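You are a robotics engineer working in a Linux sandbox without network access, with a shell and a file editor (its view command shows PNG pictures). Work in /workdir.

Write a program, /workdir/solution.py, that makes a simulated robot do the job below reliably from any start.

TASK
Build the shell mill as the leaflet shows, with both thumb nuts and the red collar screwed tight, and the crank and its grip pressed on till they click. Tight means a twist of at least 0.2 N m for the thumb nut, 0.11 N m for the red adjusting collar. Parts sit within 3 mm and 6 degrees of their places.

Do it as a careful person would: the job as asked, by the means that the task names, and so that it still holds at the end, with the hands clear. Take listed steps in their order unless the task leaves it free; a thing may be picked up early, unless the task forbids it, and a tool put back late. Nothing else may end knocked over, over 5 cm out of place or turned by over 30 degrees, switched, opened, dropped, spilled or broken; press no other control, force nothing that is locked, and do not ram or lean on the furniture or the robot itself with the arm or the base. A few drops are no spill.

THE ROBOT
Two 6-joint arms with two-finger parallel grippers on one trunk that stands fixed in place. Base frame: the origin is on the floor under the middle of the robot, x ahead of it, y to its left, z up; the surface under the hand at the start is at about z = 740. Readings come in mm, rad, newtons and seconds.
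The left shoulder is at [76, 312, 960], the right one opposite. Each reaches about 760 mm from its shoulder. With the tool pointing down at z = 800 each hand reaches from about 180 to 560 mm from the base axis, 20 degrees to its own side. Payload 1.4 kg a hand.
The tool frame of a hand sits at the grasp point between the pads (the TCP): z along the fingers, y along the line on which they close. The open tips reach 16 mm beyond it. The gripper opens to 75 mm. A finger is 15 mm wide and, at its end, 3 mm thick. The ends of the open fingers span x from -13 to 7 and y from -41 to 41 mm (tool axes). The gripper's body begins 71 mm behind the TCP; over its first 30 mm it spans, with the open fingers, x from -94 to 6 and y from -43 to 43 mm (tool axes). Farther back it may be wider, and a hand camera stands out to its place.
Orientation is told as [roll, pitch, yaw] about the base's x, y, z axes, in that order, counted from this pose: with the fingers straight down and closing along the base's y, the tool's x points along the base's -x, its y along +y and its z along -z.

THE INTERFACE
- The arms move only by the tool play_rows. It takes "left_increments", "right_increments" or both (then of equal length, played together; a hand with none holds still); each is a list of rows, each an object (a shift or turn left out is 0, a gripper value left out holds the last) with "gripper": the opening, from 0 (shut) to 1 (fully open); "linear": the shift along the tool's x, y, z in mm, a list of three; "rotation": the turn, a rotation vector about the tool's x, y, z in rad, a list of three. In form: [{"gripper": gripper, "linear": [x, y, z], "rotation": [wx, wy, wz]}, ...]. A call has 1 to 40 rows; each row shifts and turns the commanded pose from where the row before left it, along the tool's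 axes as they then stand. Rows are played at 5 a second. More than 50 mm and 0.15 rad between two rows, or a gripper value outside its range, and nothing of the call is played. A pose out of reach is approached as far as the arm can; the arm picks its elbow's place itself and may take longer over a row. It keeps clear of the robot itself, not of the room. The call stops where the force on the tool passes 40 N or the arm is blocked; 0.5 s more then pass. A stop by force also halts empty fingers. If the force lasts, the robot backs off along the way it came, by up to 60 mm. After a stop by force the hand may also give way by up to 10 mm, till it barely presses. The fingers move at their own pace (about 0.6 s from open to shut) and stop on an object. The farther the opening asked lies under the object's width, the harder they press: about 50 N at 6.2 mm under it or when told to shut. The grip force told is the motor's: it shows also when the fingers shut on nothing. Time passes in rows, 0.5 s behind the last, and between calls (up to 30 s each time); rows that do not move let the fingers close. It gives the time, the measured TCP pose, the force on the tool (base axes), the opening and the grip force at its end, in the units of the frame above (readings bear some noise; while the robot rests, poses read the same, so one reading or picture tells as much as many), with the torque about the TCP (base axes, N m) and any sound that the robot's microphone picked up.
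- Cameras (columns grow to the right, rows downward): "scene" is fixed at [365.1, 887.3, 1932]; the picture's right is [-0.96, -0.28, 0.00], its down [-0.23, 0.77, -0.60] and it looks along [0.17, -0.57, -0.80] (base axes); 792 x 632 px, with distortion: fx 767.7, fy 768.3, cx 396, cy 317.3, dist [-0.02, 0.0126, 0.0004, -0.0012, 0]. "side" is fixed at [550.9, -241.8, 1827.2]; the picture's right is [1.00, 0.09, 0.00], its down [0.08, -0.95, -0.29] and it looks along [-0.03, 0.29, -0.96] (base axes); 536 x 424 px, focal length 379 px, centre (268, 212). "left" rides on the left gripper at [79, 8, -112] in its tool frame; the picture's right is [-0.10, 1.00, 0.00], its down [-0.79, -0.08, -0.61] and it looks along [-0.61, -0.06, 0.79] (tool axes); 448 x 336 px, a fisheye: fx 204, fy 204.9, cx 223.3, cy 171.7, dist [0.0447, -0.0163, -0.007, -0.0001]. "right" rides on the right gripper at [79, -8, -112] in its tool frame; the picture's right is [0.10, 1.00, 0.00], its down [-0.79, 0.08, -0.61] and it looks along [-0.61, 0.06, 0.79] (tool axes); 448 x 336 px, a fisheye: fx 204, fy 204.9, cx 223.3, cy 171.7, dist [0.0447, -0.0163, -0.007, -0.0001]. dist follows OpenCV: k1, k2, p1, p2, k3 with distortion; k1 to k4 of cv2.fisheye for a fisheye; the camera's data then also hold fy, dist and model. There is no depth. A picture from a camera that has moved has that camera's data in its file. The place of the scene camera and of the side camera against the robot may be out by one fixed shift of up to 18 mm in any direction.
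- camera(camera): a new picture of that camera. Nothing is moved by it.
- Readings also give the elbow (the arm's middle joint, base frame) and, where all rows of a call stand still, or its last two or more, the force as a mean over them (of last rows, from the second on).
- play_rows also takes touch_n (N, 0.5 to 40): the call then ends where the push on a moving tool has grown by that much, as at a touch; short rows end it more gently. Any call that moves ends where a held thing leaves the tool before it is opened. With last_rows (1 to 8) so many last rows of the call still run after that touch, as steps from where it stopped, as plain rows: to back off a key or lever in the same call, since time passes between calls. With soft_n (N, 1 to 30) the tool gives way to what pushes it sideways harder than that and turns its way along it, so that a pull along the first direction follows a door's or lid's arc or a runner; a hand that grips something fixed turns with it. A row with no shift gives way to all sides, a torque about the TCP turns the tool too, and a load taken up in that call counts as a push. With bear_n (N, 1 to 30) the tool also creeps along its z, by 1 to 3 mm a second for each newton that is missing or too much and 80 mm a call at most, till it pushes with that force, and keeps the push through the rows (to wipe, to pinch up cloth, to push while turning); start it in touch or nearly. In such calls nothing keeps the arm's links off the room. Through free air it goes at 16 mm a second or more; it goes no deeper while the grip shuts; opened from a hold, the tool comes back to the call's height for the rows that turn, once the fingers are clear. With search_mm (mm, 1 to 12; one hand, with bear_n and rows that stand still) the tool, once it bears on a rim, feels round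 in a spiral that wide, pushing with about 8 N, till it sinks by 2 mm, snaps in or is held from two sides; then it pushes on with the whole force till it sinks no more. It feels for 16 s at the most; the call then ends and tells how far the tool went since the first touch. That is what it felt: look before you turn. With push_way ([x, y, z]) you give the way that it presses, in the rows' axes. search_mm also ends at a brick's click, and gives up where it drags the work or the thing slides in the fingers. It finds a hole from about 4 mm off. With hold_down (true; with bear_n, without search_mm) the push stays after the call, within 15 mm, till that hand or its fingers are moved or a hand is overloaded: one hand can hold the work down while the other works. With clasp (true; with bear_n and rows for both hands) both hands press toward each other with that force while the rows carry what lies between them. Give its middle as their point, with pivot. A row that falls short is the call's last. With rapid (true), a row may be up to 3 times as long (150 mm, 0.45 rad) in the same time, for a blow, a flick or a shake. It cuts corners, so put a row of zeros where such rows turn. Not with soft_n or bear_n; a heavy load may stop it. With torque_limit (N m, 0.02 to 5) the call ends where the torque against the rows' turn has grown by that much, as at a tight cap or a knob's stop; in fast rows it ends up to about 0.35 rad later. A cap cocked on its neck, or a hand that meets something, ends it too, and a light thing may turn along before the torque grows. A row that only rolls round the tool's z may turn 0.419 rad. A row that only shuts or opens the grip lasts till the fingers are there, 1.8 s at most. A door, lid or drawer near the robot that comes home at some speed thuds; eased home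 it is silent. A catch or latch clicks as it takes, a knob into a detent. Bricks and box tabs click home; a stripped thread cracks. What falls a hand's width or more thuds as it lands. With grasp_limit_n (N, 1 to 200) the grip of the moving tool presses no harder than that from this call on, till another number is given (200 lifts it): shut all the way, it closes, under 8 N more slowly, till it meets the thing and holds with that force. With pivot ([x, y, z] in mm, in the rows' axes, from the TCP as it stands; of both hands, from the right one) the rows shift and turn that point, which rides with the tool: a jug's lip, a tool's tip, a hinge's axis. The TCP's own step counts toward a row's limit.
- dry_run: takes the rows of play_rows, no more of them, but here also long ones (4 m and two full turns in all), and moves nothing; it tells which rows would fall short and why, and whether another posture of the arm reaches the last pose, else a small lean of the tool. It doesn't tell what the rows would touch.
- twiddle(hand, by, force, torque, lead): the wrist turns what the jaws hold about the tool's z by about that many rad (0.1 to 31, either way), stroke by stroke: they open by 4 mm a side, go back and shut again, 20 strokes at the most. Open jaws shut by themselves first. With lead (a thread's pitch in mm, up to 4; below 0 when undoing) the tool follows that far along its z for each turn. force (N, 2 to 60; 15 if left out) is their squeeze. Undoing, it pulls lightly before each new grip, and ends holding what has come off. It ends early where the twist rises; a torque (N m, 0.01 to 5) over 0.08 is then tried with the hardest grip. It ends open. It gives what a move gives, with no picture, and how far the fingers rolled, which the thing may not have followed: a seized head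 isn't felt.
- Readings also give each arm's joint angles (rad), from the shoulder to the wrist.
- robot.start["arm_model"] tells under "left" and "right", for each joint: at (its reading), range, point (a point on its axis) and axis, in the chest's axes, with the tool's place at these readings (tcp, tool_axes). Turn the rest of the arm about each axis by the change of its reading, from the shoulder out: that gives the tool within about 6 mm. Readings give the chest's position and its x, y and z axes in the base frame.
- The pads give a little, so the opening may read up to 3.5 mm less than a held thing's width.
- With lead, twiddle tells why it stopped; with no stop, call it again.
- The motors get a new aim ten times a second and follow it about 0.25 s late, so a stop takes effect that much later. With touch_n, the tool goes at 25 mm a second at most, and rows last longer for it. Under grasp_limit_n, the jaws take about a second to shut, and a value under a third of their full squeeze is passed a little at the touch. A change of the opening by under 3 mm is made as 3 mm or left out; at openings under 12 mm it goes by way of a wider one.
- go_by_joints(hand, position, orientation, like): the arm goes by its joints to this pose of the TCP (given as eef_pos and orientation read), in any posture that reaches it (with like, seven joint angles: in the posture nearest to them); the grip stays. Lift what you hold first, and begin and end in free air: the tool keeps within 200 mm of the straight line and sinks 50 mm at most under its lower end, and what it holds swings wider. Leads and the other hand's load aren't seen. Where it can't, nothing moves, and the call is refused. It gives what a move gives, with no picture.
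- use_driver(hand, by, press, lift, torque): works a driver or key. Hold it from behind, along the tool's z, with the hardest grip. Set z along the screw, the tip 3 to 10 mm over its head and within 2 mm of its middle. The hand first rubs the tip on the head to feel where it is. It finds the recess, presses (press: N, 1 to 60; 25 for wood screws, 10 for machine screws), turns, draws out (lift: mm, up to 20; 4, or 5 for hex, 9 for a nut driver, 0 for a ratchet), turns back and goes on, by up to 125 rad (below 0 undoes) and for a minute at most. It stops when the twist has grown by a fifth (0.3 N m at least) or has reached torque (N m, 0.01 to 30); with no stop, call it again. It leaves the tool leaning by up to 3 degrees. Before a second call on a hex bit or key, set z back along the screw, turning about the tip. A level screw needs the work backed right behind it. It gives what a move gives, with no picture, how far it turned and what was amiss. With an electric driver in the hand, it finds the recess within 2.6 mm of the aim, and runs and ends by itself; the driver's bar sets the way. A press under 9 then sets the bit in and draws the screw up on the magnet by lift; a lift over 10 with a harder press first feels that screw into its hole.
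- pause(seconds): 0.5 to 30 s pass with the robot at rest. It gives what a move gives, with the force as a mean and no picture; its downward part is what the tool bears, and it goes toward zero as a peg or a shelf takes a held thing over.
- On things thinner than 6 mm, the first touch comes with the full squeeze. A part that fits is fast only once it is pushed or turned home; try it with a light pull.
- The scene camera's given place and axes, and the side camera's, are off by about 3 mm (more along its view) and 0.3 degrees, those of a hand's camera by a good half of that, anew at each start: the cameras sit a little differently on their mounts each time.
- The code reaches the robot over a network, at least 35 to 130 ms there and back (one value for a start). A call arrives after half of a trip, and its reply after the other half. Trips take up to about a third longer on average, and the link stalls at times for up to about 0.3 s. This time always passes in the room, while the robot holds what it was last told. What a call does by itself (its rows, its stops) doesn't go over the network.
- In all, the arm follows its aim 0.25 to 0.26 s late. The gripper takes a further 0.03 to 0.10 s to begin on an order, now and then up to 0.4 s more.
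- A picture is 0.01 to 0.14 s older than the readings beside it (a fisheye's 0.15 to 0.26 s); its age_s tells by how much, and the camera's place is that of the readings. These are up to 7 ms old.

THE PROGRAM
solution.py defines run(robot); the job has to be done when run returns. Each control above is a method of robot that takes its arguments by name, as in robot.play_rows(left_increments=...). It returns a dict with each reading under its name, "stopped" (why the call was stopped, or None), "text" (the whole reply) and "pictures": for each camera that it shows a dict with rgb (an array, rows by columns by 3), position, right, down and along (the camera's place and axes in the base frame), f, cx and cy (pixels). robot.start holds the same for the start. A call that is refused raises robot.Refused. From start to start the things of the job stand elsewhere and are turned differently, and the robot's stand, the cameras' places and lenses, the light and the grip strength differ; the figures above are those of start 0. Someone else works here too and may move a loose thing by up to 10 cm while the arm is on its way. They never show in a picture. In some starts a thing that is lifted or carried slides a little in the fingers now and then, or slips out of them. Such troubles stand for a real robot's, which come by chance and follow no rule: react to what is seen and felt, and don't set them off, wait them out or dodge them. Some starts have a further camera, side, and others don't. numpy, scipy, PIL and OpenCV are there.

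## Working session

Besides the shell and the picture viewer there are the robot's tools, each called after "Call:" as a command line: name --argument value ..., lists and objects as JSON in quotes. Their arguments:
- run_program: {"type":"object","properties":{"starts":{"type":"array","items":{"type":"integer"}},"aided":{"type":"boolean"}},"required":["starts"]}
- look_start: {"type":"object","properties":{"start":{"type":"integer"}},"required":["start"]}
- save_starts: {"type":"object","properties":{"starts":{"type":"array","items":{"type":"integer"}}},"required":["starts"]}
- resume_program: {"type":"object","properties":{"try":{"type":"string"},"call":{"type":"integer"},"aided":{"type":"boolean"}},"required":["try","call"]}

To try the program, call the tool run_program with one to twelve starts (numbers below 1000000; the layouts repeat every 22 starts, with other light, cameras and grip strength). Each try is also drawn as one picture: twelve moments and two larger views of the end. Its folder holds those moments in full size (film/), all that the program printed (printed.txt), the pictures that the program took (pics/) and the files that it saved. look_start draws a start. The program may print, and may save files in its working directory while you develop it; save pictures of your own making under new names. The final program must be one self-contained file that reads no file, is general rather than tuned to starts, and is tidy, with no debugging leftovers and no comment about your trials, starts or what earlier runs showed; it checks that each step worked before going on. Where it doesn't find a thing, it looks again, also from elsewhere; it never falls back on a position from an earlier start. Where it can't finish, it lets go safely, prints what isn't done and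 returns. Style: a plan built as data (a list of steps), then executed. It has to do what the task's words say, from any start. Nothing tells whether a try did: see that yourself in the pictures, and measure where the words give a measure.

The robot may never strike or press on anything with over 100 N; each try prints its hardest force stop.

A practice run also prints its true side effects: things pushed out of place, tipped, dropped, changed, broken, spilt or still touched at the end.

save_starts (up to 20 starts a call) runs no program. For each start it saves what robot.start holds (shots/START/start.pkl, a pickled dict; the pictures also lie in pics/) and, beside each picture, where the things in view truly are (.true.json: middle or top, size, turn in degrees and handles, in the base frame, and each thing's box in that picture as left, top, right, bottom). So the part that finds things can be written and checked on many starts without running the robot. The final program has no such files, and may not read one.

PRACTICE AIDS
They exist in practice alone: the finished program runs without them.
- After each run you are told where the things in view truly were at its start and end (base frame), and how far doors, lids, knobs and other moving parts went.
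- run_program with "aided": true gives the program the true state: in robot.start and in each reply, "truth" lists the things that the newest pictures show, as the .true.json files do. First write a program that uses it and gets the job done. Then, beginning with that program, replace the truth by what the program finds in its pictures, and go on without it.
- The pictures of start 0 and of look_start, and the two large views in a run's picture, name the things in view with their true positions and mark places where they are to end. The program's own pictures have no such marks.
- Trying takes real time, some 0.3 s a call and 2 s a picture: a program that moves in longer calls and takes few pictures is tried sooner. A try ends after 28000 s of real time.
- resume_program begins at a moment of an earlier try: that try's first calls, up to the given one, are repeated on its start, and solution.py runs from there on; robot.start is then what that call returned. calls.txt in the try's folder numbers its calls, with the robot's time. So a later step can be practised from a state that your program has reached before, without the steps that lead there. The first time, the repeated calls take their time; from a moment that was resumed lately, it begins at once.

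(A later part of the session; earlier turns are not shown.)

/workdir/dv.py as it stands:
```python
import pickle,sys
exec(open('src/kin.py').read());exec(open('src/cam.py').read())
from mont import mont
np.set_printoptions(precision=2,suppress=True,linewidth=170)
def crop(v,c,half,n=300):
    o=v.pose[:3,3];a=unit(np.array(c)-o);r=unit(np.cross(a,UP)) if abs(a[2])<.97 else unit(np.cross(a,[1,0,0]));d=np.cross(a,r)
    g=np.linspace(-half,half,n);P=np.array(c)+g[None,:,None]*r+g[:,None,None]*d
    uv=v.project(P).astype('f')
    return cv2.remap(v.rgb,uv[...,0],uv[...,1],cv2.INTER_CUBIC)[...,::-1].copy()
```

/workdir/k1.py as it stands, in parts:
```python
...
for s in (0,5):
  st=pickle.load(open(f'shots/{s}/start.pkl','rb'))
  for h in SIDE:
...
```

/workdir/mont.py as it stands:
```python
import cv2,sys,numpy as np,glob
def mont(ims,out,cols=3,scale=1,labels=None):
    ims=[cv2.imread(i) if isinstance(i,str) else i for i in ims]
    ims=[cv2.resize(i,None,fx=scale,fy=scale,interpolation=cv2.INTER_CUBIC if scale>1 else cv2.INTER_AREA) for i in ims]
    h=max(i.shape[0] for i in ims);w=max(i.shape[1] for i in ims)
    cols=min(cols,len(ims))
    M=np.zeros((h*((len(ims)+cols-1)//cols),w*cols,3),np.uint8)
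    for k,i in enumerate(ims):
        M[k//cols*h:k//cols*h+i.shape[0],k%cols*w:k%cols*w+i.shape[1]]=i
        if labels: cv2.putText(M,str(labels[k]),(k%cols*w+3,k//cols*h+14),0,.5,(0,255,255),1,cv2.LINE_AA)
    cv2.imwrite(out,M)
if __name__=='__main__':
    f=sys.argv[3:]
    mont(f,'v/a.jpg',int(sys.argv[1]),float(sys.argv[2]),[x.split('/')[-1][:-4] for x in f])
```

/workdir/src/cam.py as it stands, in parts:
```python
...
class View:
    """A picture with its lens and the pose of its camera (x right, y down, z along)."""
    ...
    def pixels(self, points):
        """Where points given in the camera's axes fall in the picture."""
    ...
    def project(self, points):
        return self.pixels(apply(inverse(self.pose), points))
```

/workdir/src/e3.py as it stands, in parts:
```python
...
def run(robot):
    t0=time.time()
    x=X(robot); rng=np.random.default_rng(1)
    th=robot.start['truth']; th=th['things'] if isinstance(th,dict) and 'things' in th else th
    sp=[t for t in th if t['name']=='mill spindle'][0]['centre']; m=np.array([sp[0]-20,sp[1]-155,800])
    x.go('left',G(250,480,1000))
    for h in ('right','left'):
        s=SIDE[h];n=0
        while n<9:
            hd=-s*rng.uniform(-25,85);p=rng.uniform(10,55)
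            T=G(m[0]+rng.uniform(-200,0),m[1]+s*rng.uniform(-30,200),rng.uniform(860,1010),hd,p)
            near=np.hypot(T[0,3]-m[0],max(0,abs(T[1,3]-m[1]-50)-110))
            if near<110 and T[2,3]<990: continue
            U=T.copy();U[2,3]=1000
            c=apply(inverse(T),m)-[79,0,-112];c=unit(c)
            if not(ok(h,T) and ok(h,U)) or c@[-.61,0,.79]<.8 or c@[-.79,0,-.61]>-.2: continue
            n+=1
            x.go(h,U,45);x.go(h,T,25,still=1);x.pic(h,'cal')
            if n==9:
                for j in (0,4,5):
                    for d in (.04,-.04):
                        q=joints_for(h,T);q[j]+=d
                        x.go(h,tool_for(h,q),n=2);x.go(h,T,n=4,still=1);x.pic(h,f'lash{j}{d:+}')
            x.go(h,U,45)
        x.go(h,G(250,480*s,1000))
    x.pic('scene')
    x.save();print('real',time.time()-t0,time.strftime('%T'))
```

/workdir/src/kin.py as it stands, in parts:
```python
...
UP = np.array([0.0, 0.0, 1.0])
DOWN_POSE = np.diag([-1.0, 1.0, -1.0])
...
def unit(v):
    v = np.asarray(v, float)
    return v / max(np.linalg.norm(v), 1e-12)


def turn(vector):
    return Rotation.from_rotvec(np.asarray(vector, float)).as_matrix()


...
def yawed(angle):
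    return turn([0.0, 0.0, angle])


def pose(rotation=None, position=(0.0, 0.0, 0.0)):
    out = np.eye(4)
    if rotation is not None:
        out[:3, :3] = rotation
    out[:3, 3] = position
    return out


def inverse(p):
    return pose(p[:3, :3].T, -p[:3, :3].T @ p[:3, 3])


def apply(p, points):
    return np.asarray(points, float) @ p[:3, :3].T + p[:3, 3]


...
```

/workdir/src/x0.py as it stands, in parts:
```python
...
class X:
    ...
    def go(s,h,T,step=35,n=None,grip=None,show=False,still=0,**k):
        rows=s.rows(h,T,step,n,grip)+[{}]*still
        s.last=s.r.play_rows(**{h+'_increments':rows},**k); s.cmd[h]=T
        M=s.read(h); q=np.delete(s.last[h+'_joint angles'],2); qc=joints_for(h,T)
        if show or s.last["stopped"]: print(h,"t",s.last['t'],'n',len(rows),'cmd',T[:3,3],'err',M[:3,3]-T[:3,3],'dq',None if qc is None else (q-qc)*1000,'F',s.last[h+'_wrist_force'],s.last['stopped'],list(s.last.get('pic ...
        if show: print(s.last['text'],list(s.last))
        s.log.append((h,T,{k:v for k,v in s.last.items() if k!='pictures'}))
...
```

```bash
cd /workdir; cat > src/geo.py <<'E'
from scipy.spatial import ConvexHull


def spaced(start, end, step):
    """Points evenly spread along a line, half a step in from its ends."""
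    start, end = np.asarray(start, float), np.asarray(end, float)
    count = max(1, int(np.linalg.norm(end - start) / step + 0.513))
    return start + (end - start) * ((np.arange(count) + 0.5) / count)[:, None]


def circle(radius, step):
    """Unit spokes of a circle in the plane z = 0, about a step apart at this radius."""
    count = max(8, int(2 * math.pi * radius / step))
    angle = 2 * math.pi * np.arange(count) / count
    return np.column_stack([np.cos(angle), np.sin(angle), np.zeros(count)])


class Lathe:
    """A solid of revolution; its outline of (radius, height) runs counter-clockwise."""

    def __init__(self, paint, outline, at=(0.0, 0.0, 0.0), rotation=None):
        self.paint, self.frame = paint, pose(rotation, at)
        self.start = np.array(outline, float)
        self.run = np.roll(self.start, -1, 0) - self.start

    def distance(self, points):
        local = apply(inverse(self.frame), points)
        gap = np.stack([np.hypot(local[:, 0], local[:, 1]), local[:, 2]], -1)[:, None] - self.start
        along = np.clip((gap * self.run).sum(-1) / (self.run ** 2).sum(-1), 0, 1)
        nearest = np.linalg.norm(gap - along[..., None] * self.run, axis=-1).min(1)
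        rise = np.where(self.run[:, 1] == 0, 1e-9, self.run[:, 1])
        crossed = ((gap[..., 1] < 0) != (gap[..., 1] < rise)) & (gap[..., 0] < gap[..., 1] / rise * self.run[:, 0])
        return np.where(crossed.sum(1) % 2 == 1, -nearest, nearest)

    def creases(self, step):
        for (r, z), before, after in zip(self.start, np.roll(self.run, 1, 0), self.run):
            if r > 0:
                spokes = circle(r, step)
                faces = [(spokes * unit(run)[1] - UP * unit(run)[0]) @ self.frame[:3, :3].T for run in (before, after)]
                yield apply(self.frame, spokes * r + UP * z), np.cross(UP, spokes) @ self.frame[:3, :3].T, *faces

    def skin(self, step):
        rings = [p for a, run in zip(self.start, self.run) for p in [a, *spaced(a, a + run, step)[1:-1]]]
        return np.vstack([apply(self.frame, circle(r, step) * r + UP * z) for r, z in rings if r > 0])


class Hull:
    """A convex solid given by its corners."""

    def __init__(self, paint, corners):
        self.paint, self.corners = paint, np.array(corners, float)
        planes = ConvexHull(self.corners).equations
        self.planes = planes[np.unique(planes.round(5), axis=0, return_index=True)[1]]

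    def distance(self, points):
        return (points @ self.planes[:, :3].T + self.planes[:, 3]).max(-1)

    def creases(self, step):
        touch = abs(self.corners @ self.planes[:, :3].T + self.planes[:, 3]) < 1e-5
        for i, j in zip(*np.triu_indices(len(self.corners), 1)):
            faces = self.planes[touch[i] & touch[j], :3]
            if len(faces) == 2:
                points = spaced(self.corners[i], self.corners[j], step)
                yield points, *(np.tile(v, (len(points), 1)) for v in (unit(self.corners[j] - self.corners[i]), *faces))

    def skin(self, step):
        return np.vstack([self.corners] + [crease[0] for crease in self.creases(step)])


def block(paint, xs, ys, zs, yaw=0.0):
    return Hull(paint, np.array([(x, y, z) for x in xs for y in ys for z in zs], float) @ yawed(yaw).T)


class Shape:
    """A rigid thing made of lathes and hulls."""

    def __init__(self, solids, step=1.5):
        self.solids, self.step = solids, step
        self.skin = np.vstack([solid.skin(5.0) for solid in solids])
        self.middle = (self.skin.min(0) + self.skin.max(0)) / 2
        self.radius = np.linalg.norm(self.skin - self.middle, axis=1).max()
        self.hulls = [(i, s) for i, s in enumerate(solids) if isinstance(s, Hull)]
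        self.bands = np.array([[*s.frame[:3, 3], *s.frame[:3, 2], *a, *run, i] for i, s in enumerate(solids)
                               if isinstance(s, Lathe) for a, run in zip(s.start, s.run)
                               if a[0] > 0 or run[0] > 0]).reshape(-1, 11)
        points, ways, first, second = (np.vstack(c) for c in zip(*(c for s in solids for c in s.creases(step))))
        aside = np.cross(ways, first + second)
        aside /= np.linalg.norm(aside, axis=1, keepdims=True)
        out = np.cross(aside, ways)
        bare = np.min([self.distance(points + 0.1 * out + sign * 0.3 * aside) for sign in (-1, 1)], 0) > 0
        self.creases = points[bare], ways[bare], first[bare], second[bare]

    def distance(self, points):
        return np.min([solid.distance(points) for solid in self.solids], 0)

    def cast(self, eye, rays):
        """How far unit rays from the eye go till they meet the shape, and which solid they meet."""
        depth, solid = np.full(len(rays), np.inf), np.zeros(len(rays), int)
        to_middle = self.middle - eye
        near = np.flatnonzero(to_middle @ to_middle - np.maximum(rays @ to_middle, 0) ** 2 < self.radius ** 2)
        if not len(near):
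            return depth, solid
        rays, hits, owners = rays[near], [], []
        with np.errstate(all="ignore"):
            if len(self.bands):
                gap, axis = eye - self.bands[:, :3], self.bands[:, 3:6]
                r0, z0, dr, dz, owner = self.bands[:, 6:].T
                height, climb = (gap * axis).sum(1), rays @ axis.T
                qa, qb, qc = 1 - climb ** 2, rays @ gap.T - height * climb, (gap ** 2).sum(1) - height ** 2
                u, v = r0 * dz + dr * (height - z0), dr * climb
                a, b, c = dz * dz * qa - v * v, dz * dz * qb - u * v, dz * dz * qc - u * u
                root = np.where(dz == 0, 0.0, np.sqrt(b * b - a * c))
                t = (-b - np.sign(dz) * root) / a
                r, z = np.sqrt((qa * t + 2 * qb) * t + qc) - r0, height + t * climb - z0
                along = (r * dr + z * dz) / (dr * dr + dz * dz)
                hits.append(np.where((t > 0) & (along >= 0) & (along <= 1) & (abs(r * dz - z * dr) < 0.05), t, np.inf))
                owners += list(owner)
            for index, hull in self.hulls:
                slope = hull.planes[:, :3] @ rays.T
                t = -(hull.planes[:, :3] @ eye + hull.planes[:, 3])[:, None] / slope
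                enter, leave = np.where(slope < 0, t, 0.0).max(0), np.where(slope >= 0, t, np.inf).min(0)
                hits.append(np.where((enter < leave) & (enter > 0), enter, np.inf)[:, None])
                owners.append(index)
        hits = np.hstack(hits)
        depth[near], solid[near] = hits.min(1), np.array(owners, int)[hits.argmin(1)]
        return depth, solid

    def edges(self, eye, spacing):
        """Points and directions of the creases and outlines that the eye sees."""
        points, ways, first, second = self.creases
        front = [((eye - points) * face).sum(1) > 0 for face in (first, second)]
        shown = (front[0] != front[1]) | (front[0] & ((first * second).sum(1) < 0.6))
        points, ways = [points[shown]], [ways[shown]]
        origin, axis, (r0, z0, dr, dz) = self.bands[:, :3], self.bands[:, 3:6], self.bands[:, 6:10].T
        height = ((eye - origin) * axis).sum(1)
        toward = eye - origin - height[:, None] * axis
        away = np.linalg.norm(toward, axis=1) + 1e-9
        cosine = (r0 * dz + dr * (height - z0)) / (dz * away + 1e-12)
        counts = np.where(abs(cosine) < 1, np.hypot(dr, dz) / self.step + 0.513, 0).astype(int)
        band = np.repeat(np.arange(len(counts)), counts)
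        along = ((np.arange(len(band)) - (np.cumsum(counts) - counts)[band] + 0.5) / counts[band])[:, None]
        toward, axis, cosine = (toward / away[:, None])[band], axis[band], cosine[band, None]
        for sign in (-1, 1):
            spoke = toward * cosine + sign * np.cross(axis, toward) * np.sqrt(1 - cosine ** 2)
            run = spoke * dr[band, None] + axis * dz[band, None]
            points.append(origin[band] + spoke * r0[band, None] + axis * z0[band, None] + along * run)
            ways.append(run / np.linalg.norm(run, axis=1, keepdims=True))
        points, ways = np.vstack(points), np.vstack(ways)
        pick = np.arange(0, len(points) - 0.5, max(1.0, spacing / self.step)).astype(int)
        points, ways = points[pick], ways[pick]
        reach = np.linalg.norm(points - eye, axis=1)
        seen = self.cast(eye, (points - eye) / reach[:, None])[0] > reach - 0.4
        return points[seen], ways[seen]
E
cat > shp.py <<'E'
# parametric shapes for measuring; ~x marks a free number
SRC={
'mill':"""[block('grey',(~-88,~62),(-~85,_),(0,~6)),
 block('brown',(~-54,~54),(-~75,_),(~52,~64)),
 *[block('brown',(~-46,~48),(s*~46,s*~62),(D2,D7)) for s in (-1,1)],
 *[Lathe('steel',[(0,60),(~4,60),(_,~178),(~2.5,~180),(0,_)],(0,s*58,0)) for s in (-1,1)],
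 Lathe('grey',[(~6.5,3),(~11,3),(_,~24),(__,_)],(~-72,~-70,0))]""",
}
E
cat > d2.py <<'E'
from dv import *
from scipy.optimize import least_squares
def boxpose(v,truth):
    th=[t for t in truth if t['box'][0]>2 and t['box'][1]>2 and t['box'][2]<v.rgb.shape[1]-3]
    if not th: return
    C=np.array([t['centre'] for t in th]);B=np.array([t['box'] for t in th],float);uv=(B[:,:2]+B[:,2:])/2;w=1/(1+.04*(B[:,2:]-B[:,:2]).max(1))
    def P(x): return v.told@pose(turn(x[:3]),x[3:])
    def f(x): return np.r_[((v.pixels(apply(inverse(P(x)),C))-uv)*w[:,None]).ravel(),x[:3]/.1,x[3:]/20]
    r=least_squares(f,np.zeros(6),loss='soft_l1');r=least_squares(f,r.x,loss='cauchy',f_scale=.7);v.pose=P(r.x);return len(th),np.median(abs(r.fun)),np.degrees(r.x[:3]),r.x[3:]
if __name__=='__main__':
  log,pics=pickle.load(open('runs/006_start5/log.pkl','rb'))
  ims=[]
  for i,p in enumerate(pics):
    v=View(p['cam'],p);o=boxpose(v,p['truth'])
    if p['tag']!='cal' and p['cam']!='scene': continue
    print(i,p['cam'],*o)
E
python3 d2.py
```

```text
Traceback (most recent call last):
  File "/workdir/d2.py", line 14, in <module>
    v=View(p['cam'],p);o=boxpose(v,p['truth'])
                         ~~~~~~~^^^^^^^^^^^^^^
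  File "/workdir/d2.py", line 4, in boxpose
    th=[t for t in truth if t['box'][0]>2 and t['box'][1]>2 and t['box'][2]<v.rgb.shape[1]-3]
                            ~^^^^^^^
KeyError: 'box'
```

```bash
cd /workdir; python3 -c "
import pickle
l,p=pickle.load(open('runs/006_start5/log.pkl','rb'));print(p[0]['truth'][-1],[len(q['truth']) for q in p],list(p[0]))"; ls runs/006_start5/pics | head -12; cat runs/006_start5/pics/007_right.json
```

```text
{'name': 'red adjusting collar', 'centre': [435.0, 256.0, 760.0], 'size': [38.0, 38.0, 22.0], 'yaw': 143.0, 'tilt': 0, 'foot_top_z': [749.0, 771.0]} [16, 16, 16, 16, 16, 16, 16, 16, 16, 16, 16, 16, 16, 16, 16, 16, 16, 16, 16, 16, 16, 16, 16, 16, 16, 16, 16, 16, 16, 16, 16] ['position', 'right', 'down', 'along', 'f', 'cx', 'cy', 'fy', 'dist', 'model', 'age_s', 'rgb', 'cam', 'tag', 'truth', 'read']
000_left.json
000_left.png
000_right.json
000_right.png
000_scene.json
000_scene.png
000_side.json
000_side.png
004_right.json
004_right.png
009_right.json
009_right.pngcat: runs/006_start5/pics/007_right.json: No such file or directory
```

```bash
cd /workdir; cat > d3.py <<'E'
from d2 import *
import json
V=[]
for s in range(40):
    st=pickle.load(open(f'shots/{s}/start.pkl','rb'));v=View('scene',st['pictures']['scene'])
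    th=json.load(open(f'shots/{s}/pics/000_scene.true.json'))['things'];o=boxpose(v,th)
    al={}
    for c in st['pictures']:
        for t in json.load(open(f'shots/{s}/pics/000_{c}.true.json'))['things']: al[t['name'],tuple(t['centre'])]=t
    v.truth=list(al.values())
    sp=[t for t in v.truth if t['name']=='mill spindle'][0]['centre'];v.m=np.array([sp[0]-20,sp[1]-155,749]);V.append(v)
    if s<6: print(*o)
def avg(f,a,b,sel=lambda v:True,k=3.5):
    A,B=np.meshgrid(np.arange(*a,1/k),np.arange(*b,1/k));P=np.stack(np.broadcast_arrays(*f(A,B)),-1);acc=[]
    for v in V:
        if sel(v):
            uv=v.project(P+v.m).astype('f');acc.append(cv2.remap(v.rgb,uv[...,0],uv[...,1],cv2.INTER_CUBIC))
    im=np.mean(acc,0).astype('u1')[...,::-1].copy()
    st=20 if k>2 else 100
    for t in range(-1000,1000,st):
        cv2.putText(im,'|'+str(t),(int((t-a[0])*k)-1,12),0,.38,(0,255,255));cv2.putText(im,'_'+str(t),(0,int((t-b[0])*k)),0,.38,(0,255,255))
        for u in range(-1000,1000,st): cv2.circle(im,(int((t-a[0])*k),int((u-b[0])*k)),1,(0,255,255),-1)
    return im
if __name__=='__main__':
  ims=[avg(lambda a,b:(a,b,z),(-110,80),(-100,100),k=3) for z in(6,62,68)]+[avg(lambda a,b:(0,a,b),(-95,95),(20,220),k=3),avg(lambda a,b:(-50,a,b),(-95,95),(-20,180),lambda v:v.pose[0,3]<200,k=3),avg(lambda a,b:(a,b,0),(-400,200),(-550,550),k=.55)]
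  mont(ims,'v/a.jpg',3)
E
python3 d3.py
```

```text
16 0.19435619207535687 [-0.01  0.39 -0.16] [ 1.82  3.11 16.86]
16 0.2954191611223651 [ 0.26  0.25 -0.39] [ 0.97  6.91 13.05]
16 0.17577484333489837 [ 0.64  0.27 -0.09] [ 1.25 21.67  6.42]
16 0.19054157830938856 [-0.06  0.16 -0.67] [2.67 6.06 8.39]Traceback (most recent call last):
  File "/workdir/d3.py", line 6, in <module>
    th=json.load(open(f'shots/{s}/pics/000_scene.true.json'))['things'];o=boxpose(v,th)
                                                                          ~~~~~~~^^^^^^
  File "/workdir/d2.py", line 4, in boxpose
    th=[t for t in truth if t['box'][0]>2 and t['box'][1]>2 and t['box'][2]<v.rgb.shape[1]-3]
                            ~^^^^^^^
KeyError: 'box'
```

View /workdir/v/a.jpg

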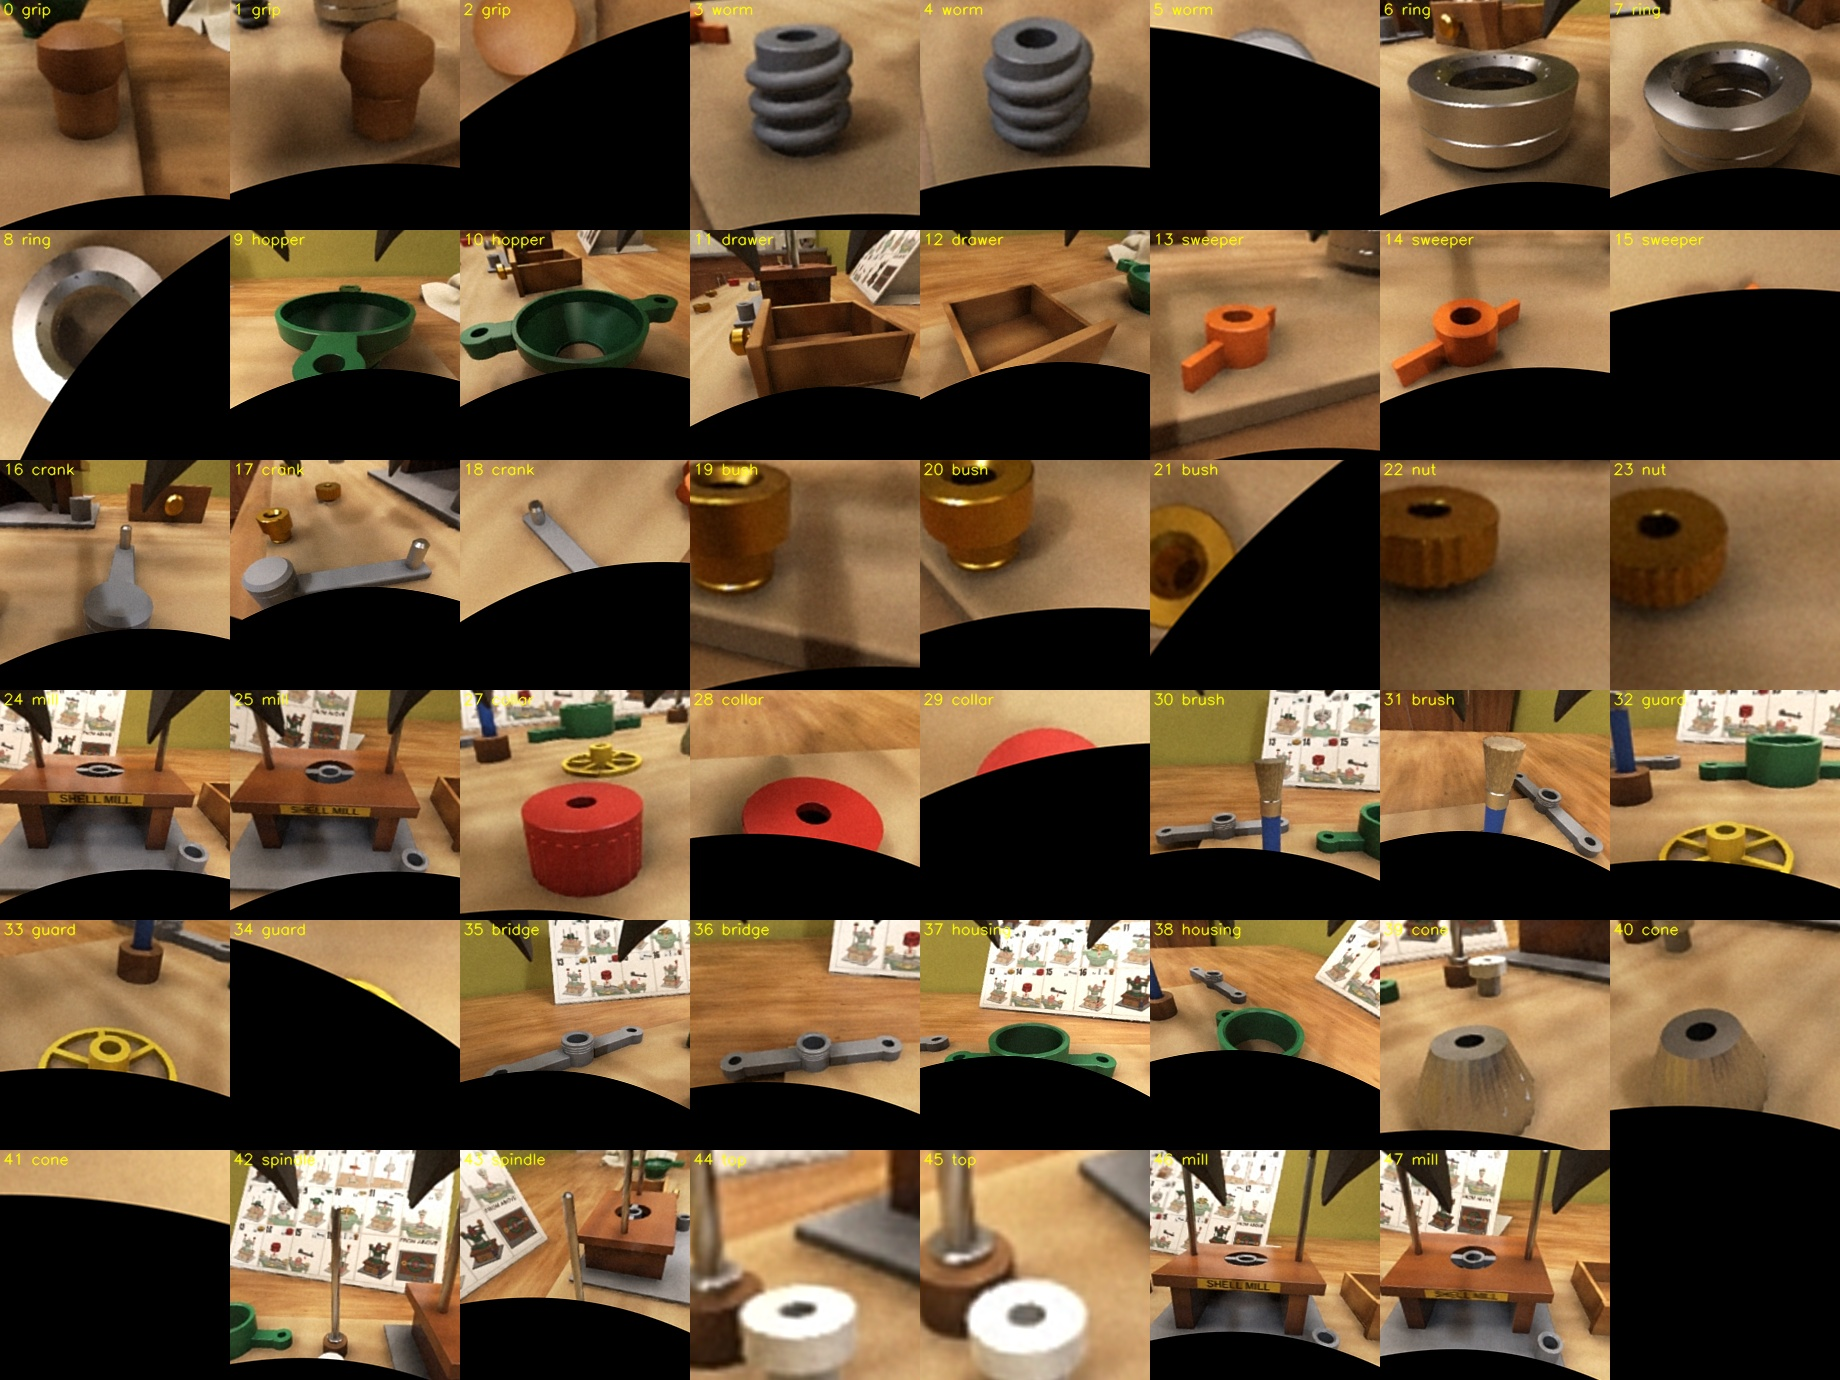

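```bash
cd /workdir; rm v/a.jpg; sed -i "s/if t\['box'\]\[0\]>2/if 'box' in t and t['box'][0]>2/" d2.py; python3 d3.py | tail -1
```

```text
16 0.20868404899727144 [-0.29  0.24  0.21] [-3.5  -2.03  9.45]
```

View /workdir/v/a.jpg

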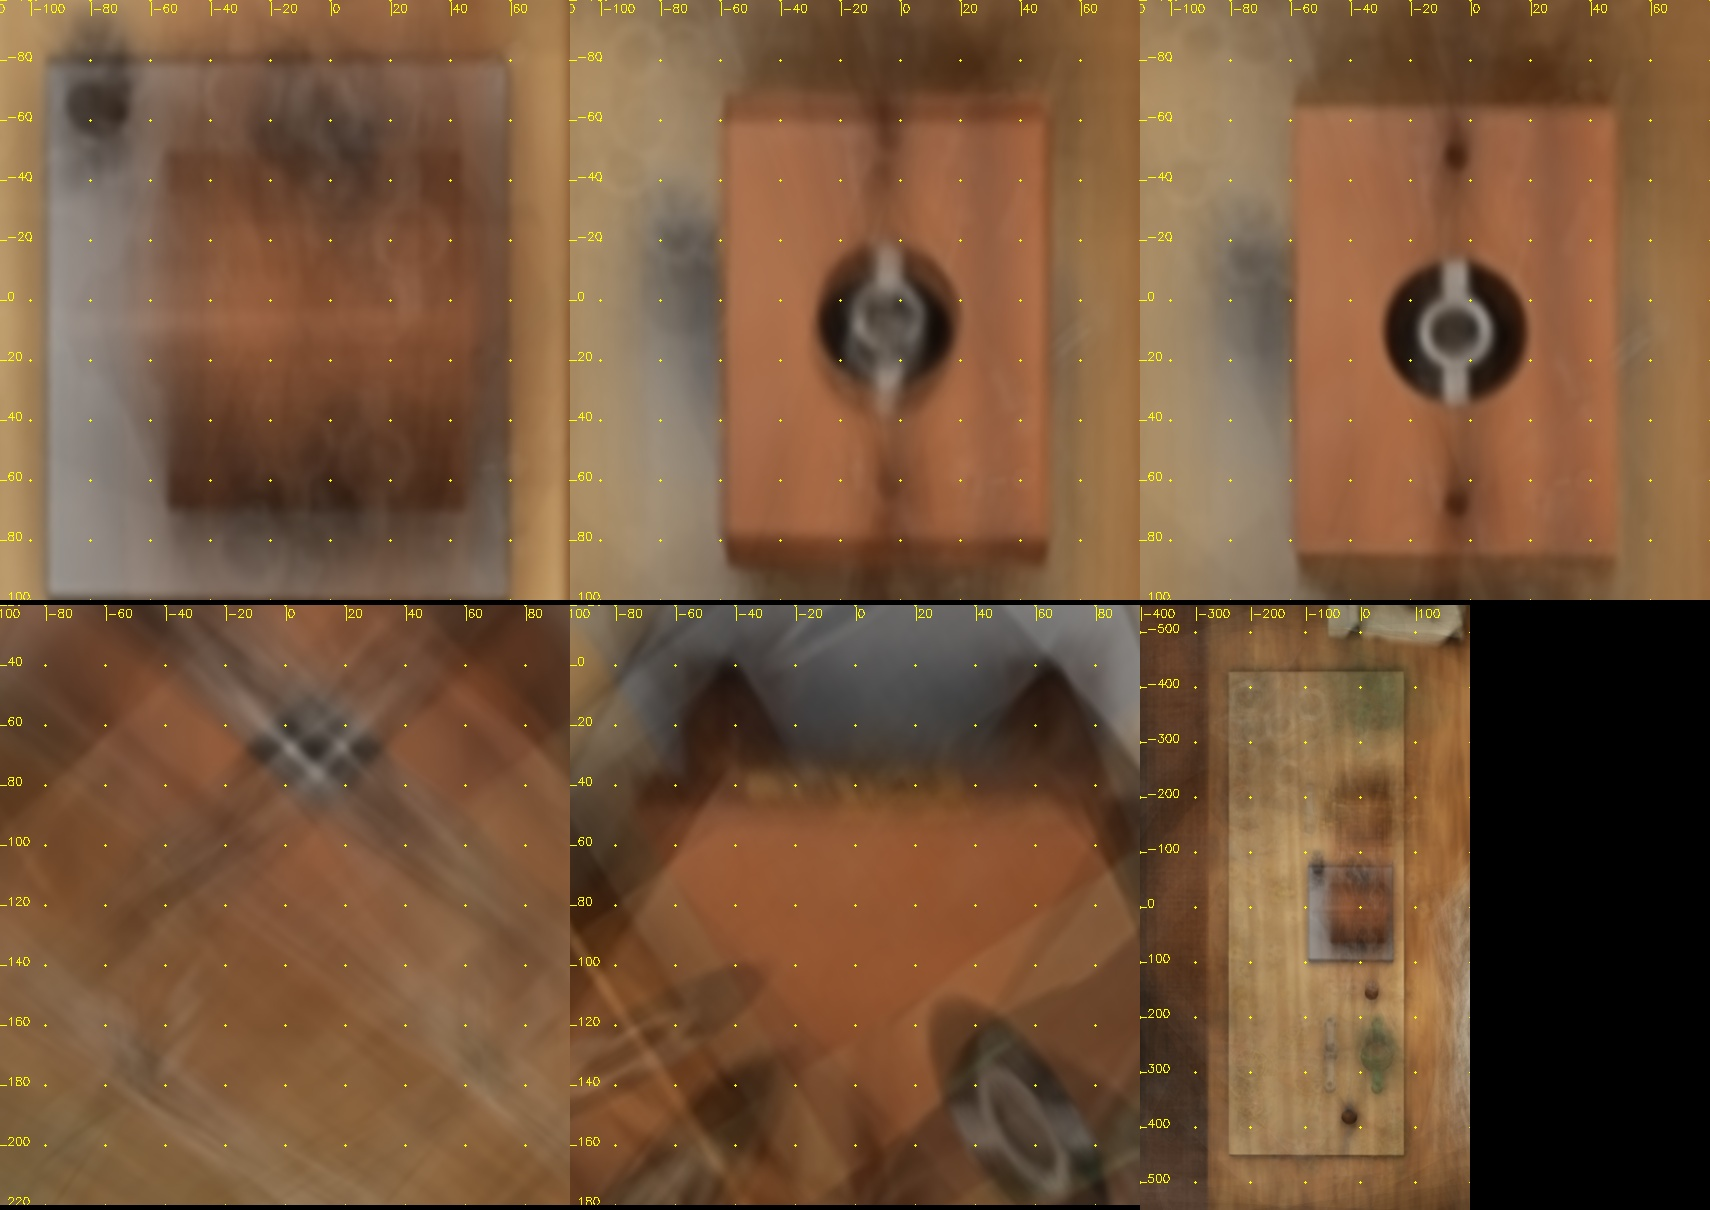

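```bash
cd /workdir; rm v/a.jpg; cat > d4.py <<'E'
from dv import *
log,pics=pickle.load(open('runs/005_start0/log.pkl','rb'))
own=[p for p in pics if p['tag']=='own'];hand=[p for p in pics if p['tag']=='hand' and p['cam']=='left']
g=lambda im:(255*np.clip(im/140.,0,1)**.7).astype('u1')
ims=[]
for i,gap in((0,75),(1,0),(5,30)):
    v=View('right',own[i]);T=[l for l in log][-6+i][2];T=pose(Rotation.from_euler('xyz',T['right_orientation']).as_matrix()@DOWN_POSE,T['right_eef_pos'])
    if i==0: print(inverse(T)@v.told)
    im=cv2.resize(g(v.rgb[120:,70:370,::-1]),None,fx=2,fy=2,interpolation=cv2.INTER_CUBIC)
    for s in(-1,1):
        for p in[(7,0,16),(0,0,0),(7,0,0),(7,0,-25),(7,0,-50),(7,0,-71),(-13,0,0),(-50,0,-40),(-94,0,-71),(7,30,-50)]:
            u=(v.project(apply(T,[p[0],s*(gap/2+p[1]),p[2]]))-[70,120]+.5)*2;cv2.circle(im,tuple(int(a) for a in u),2,(0,0,255),-1)
    ims.append(im)
for i in(0,1,4): ims.append(g(crop(View('left',hand[i]),[370,40,1020],95,600))[100:532])
mont(ims,'v/a.jpg',3)
E
python3 d4.py
```

```text
[[   0.1    -0.79   -0.61   78.35]
 [   1.      0.07    0.06   -7.18]
 [  -0.     -0.61    0.79 -112.52]
 [   0.      0.      0.      1.  ]]
```

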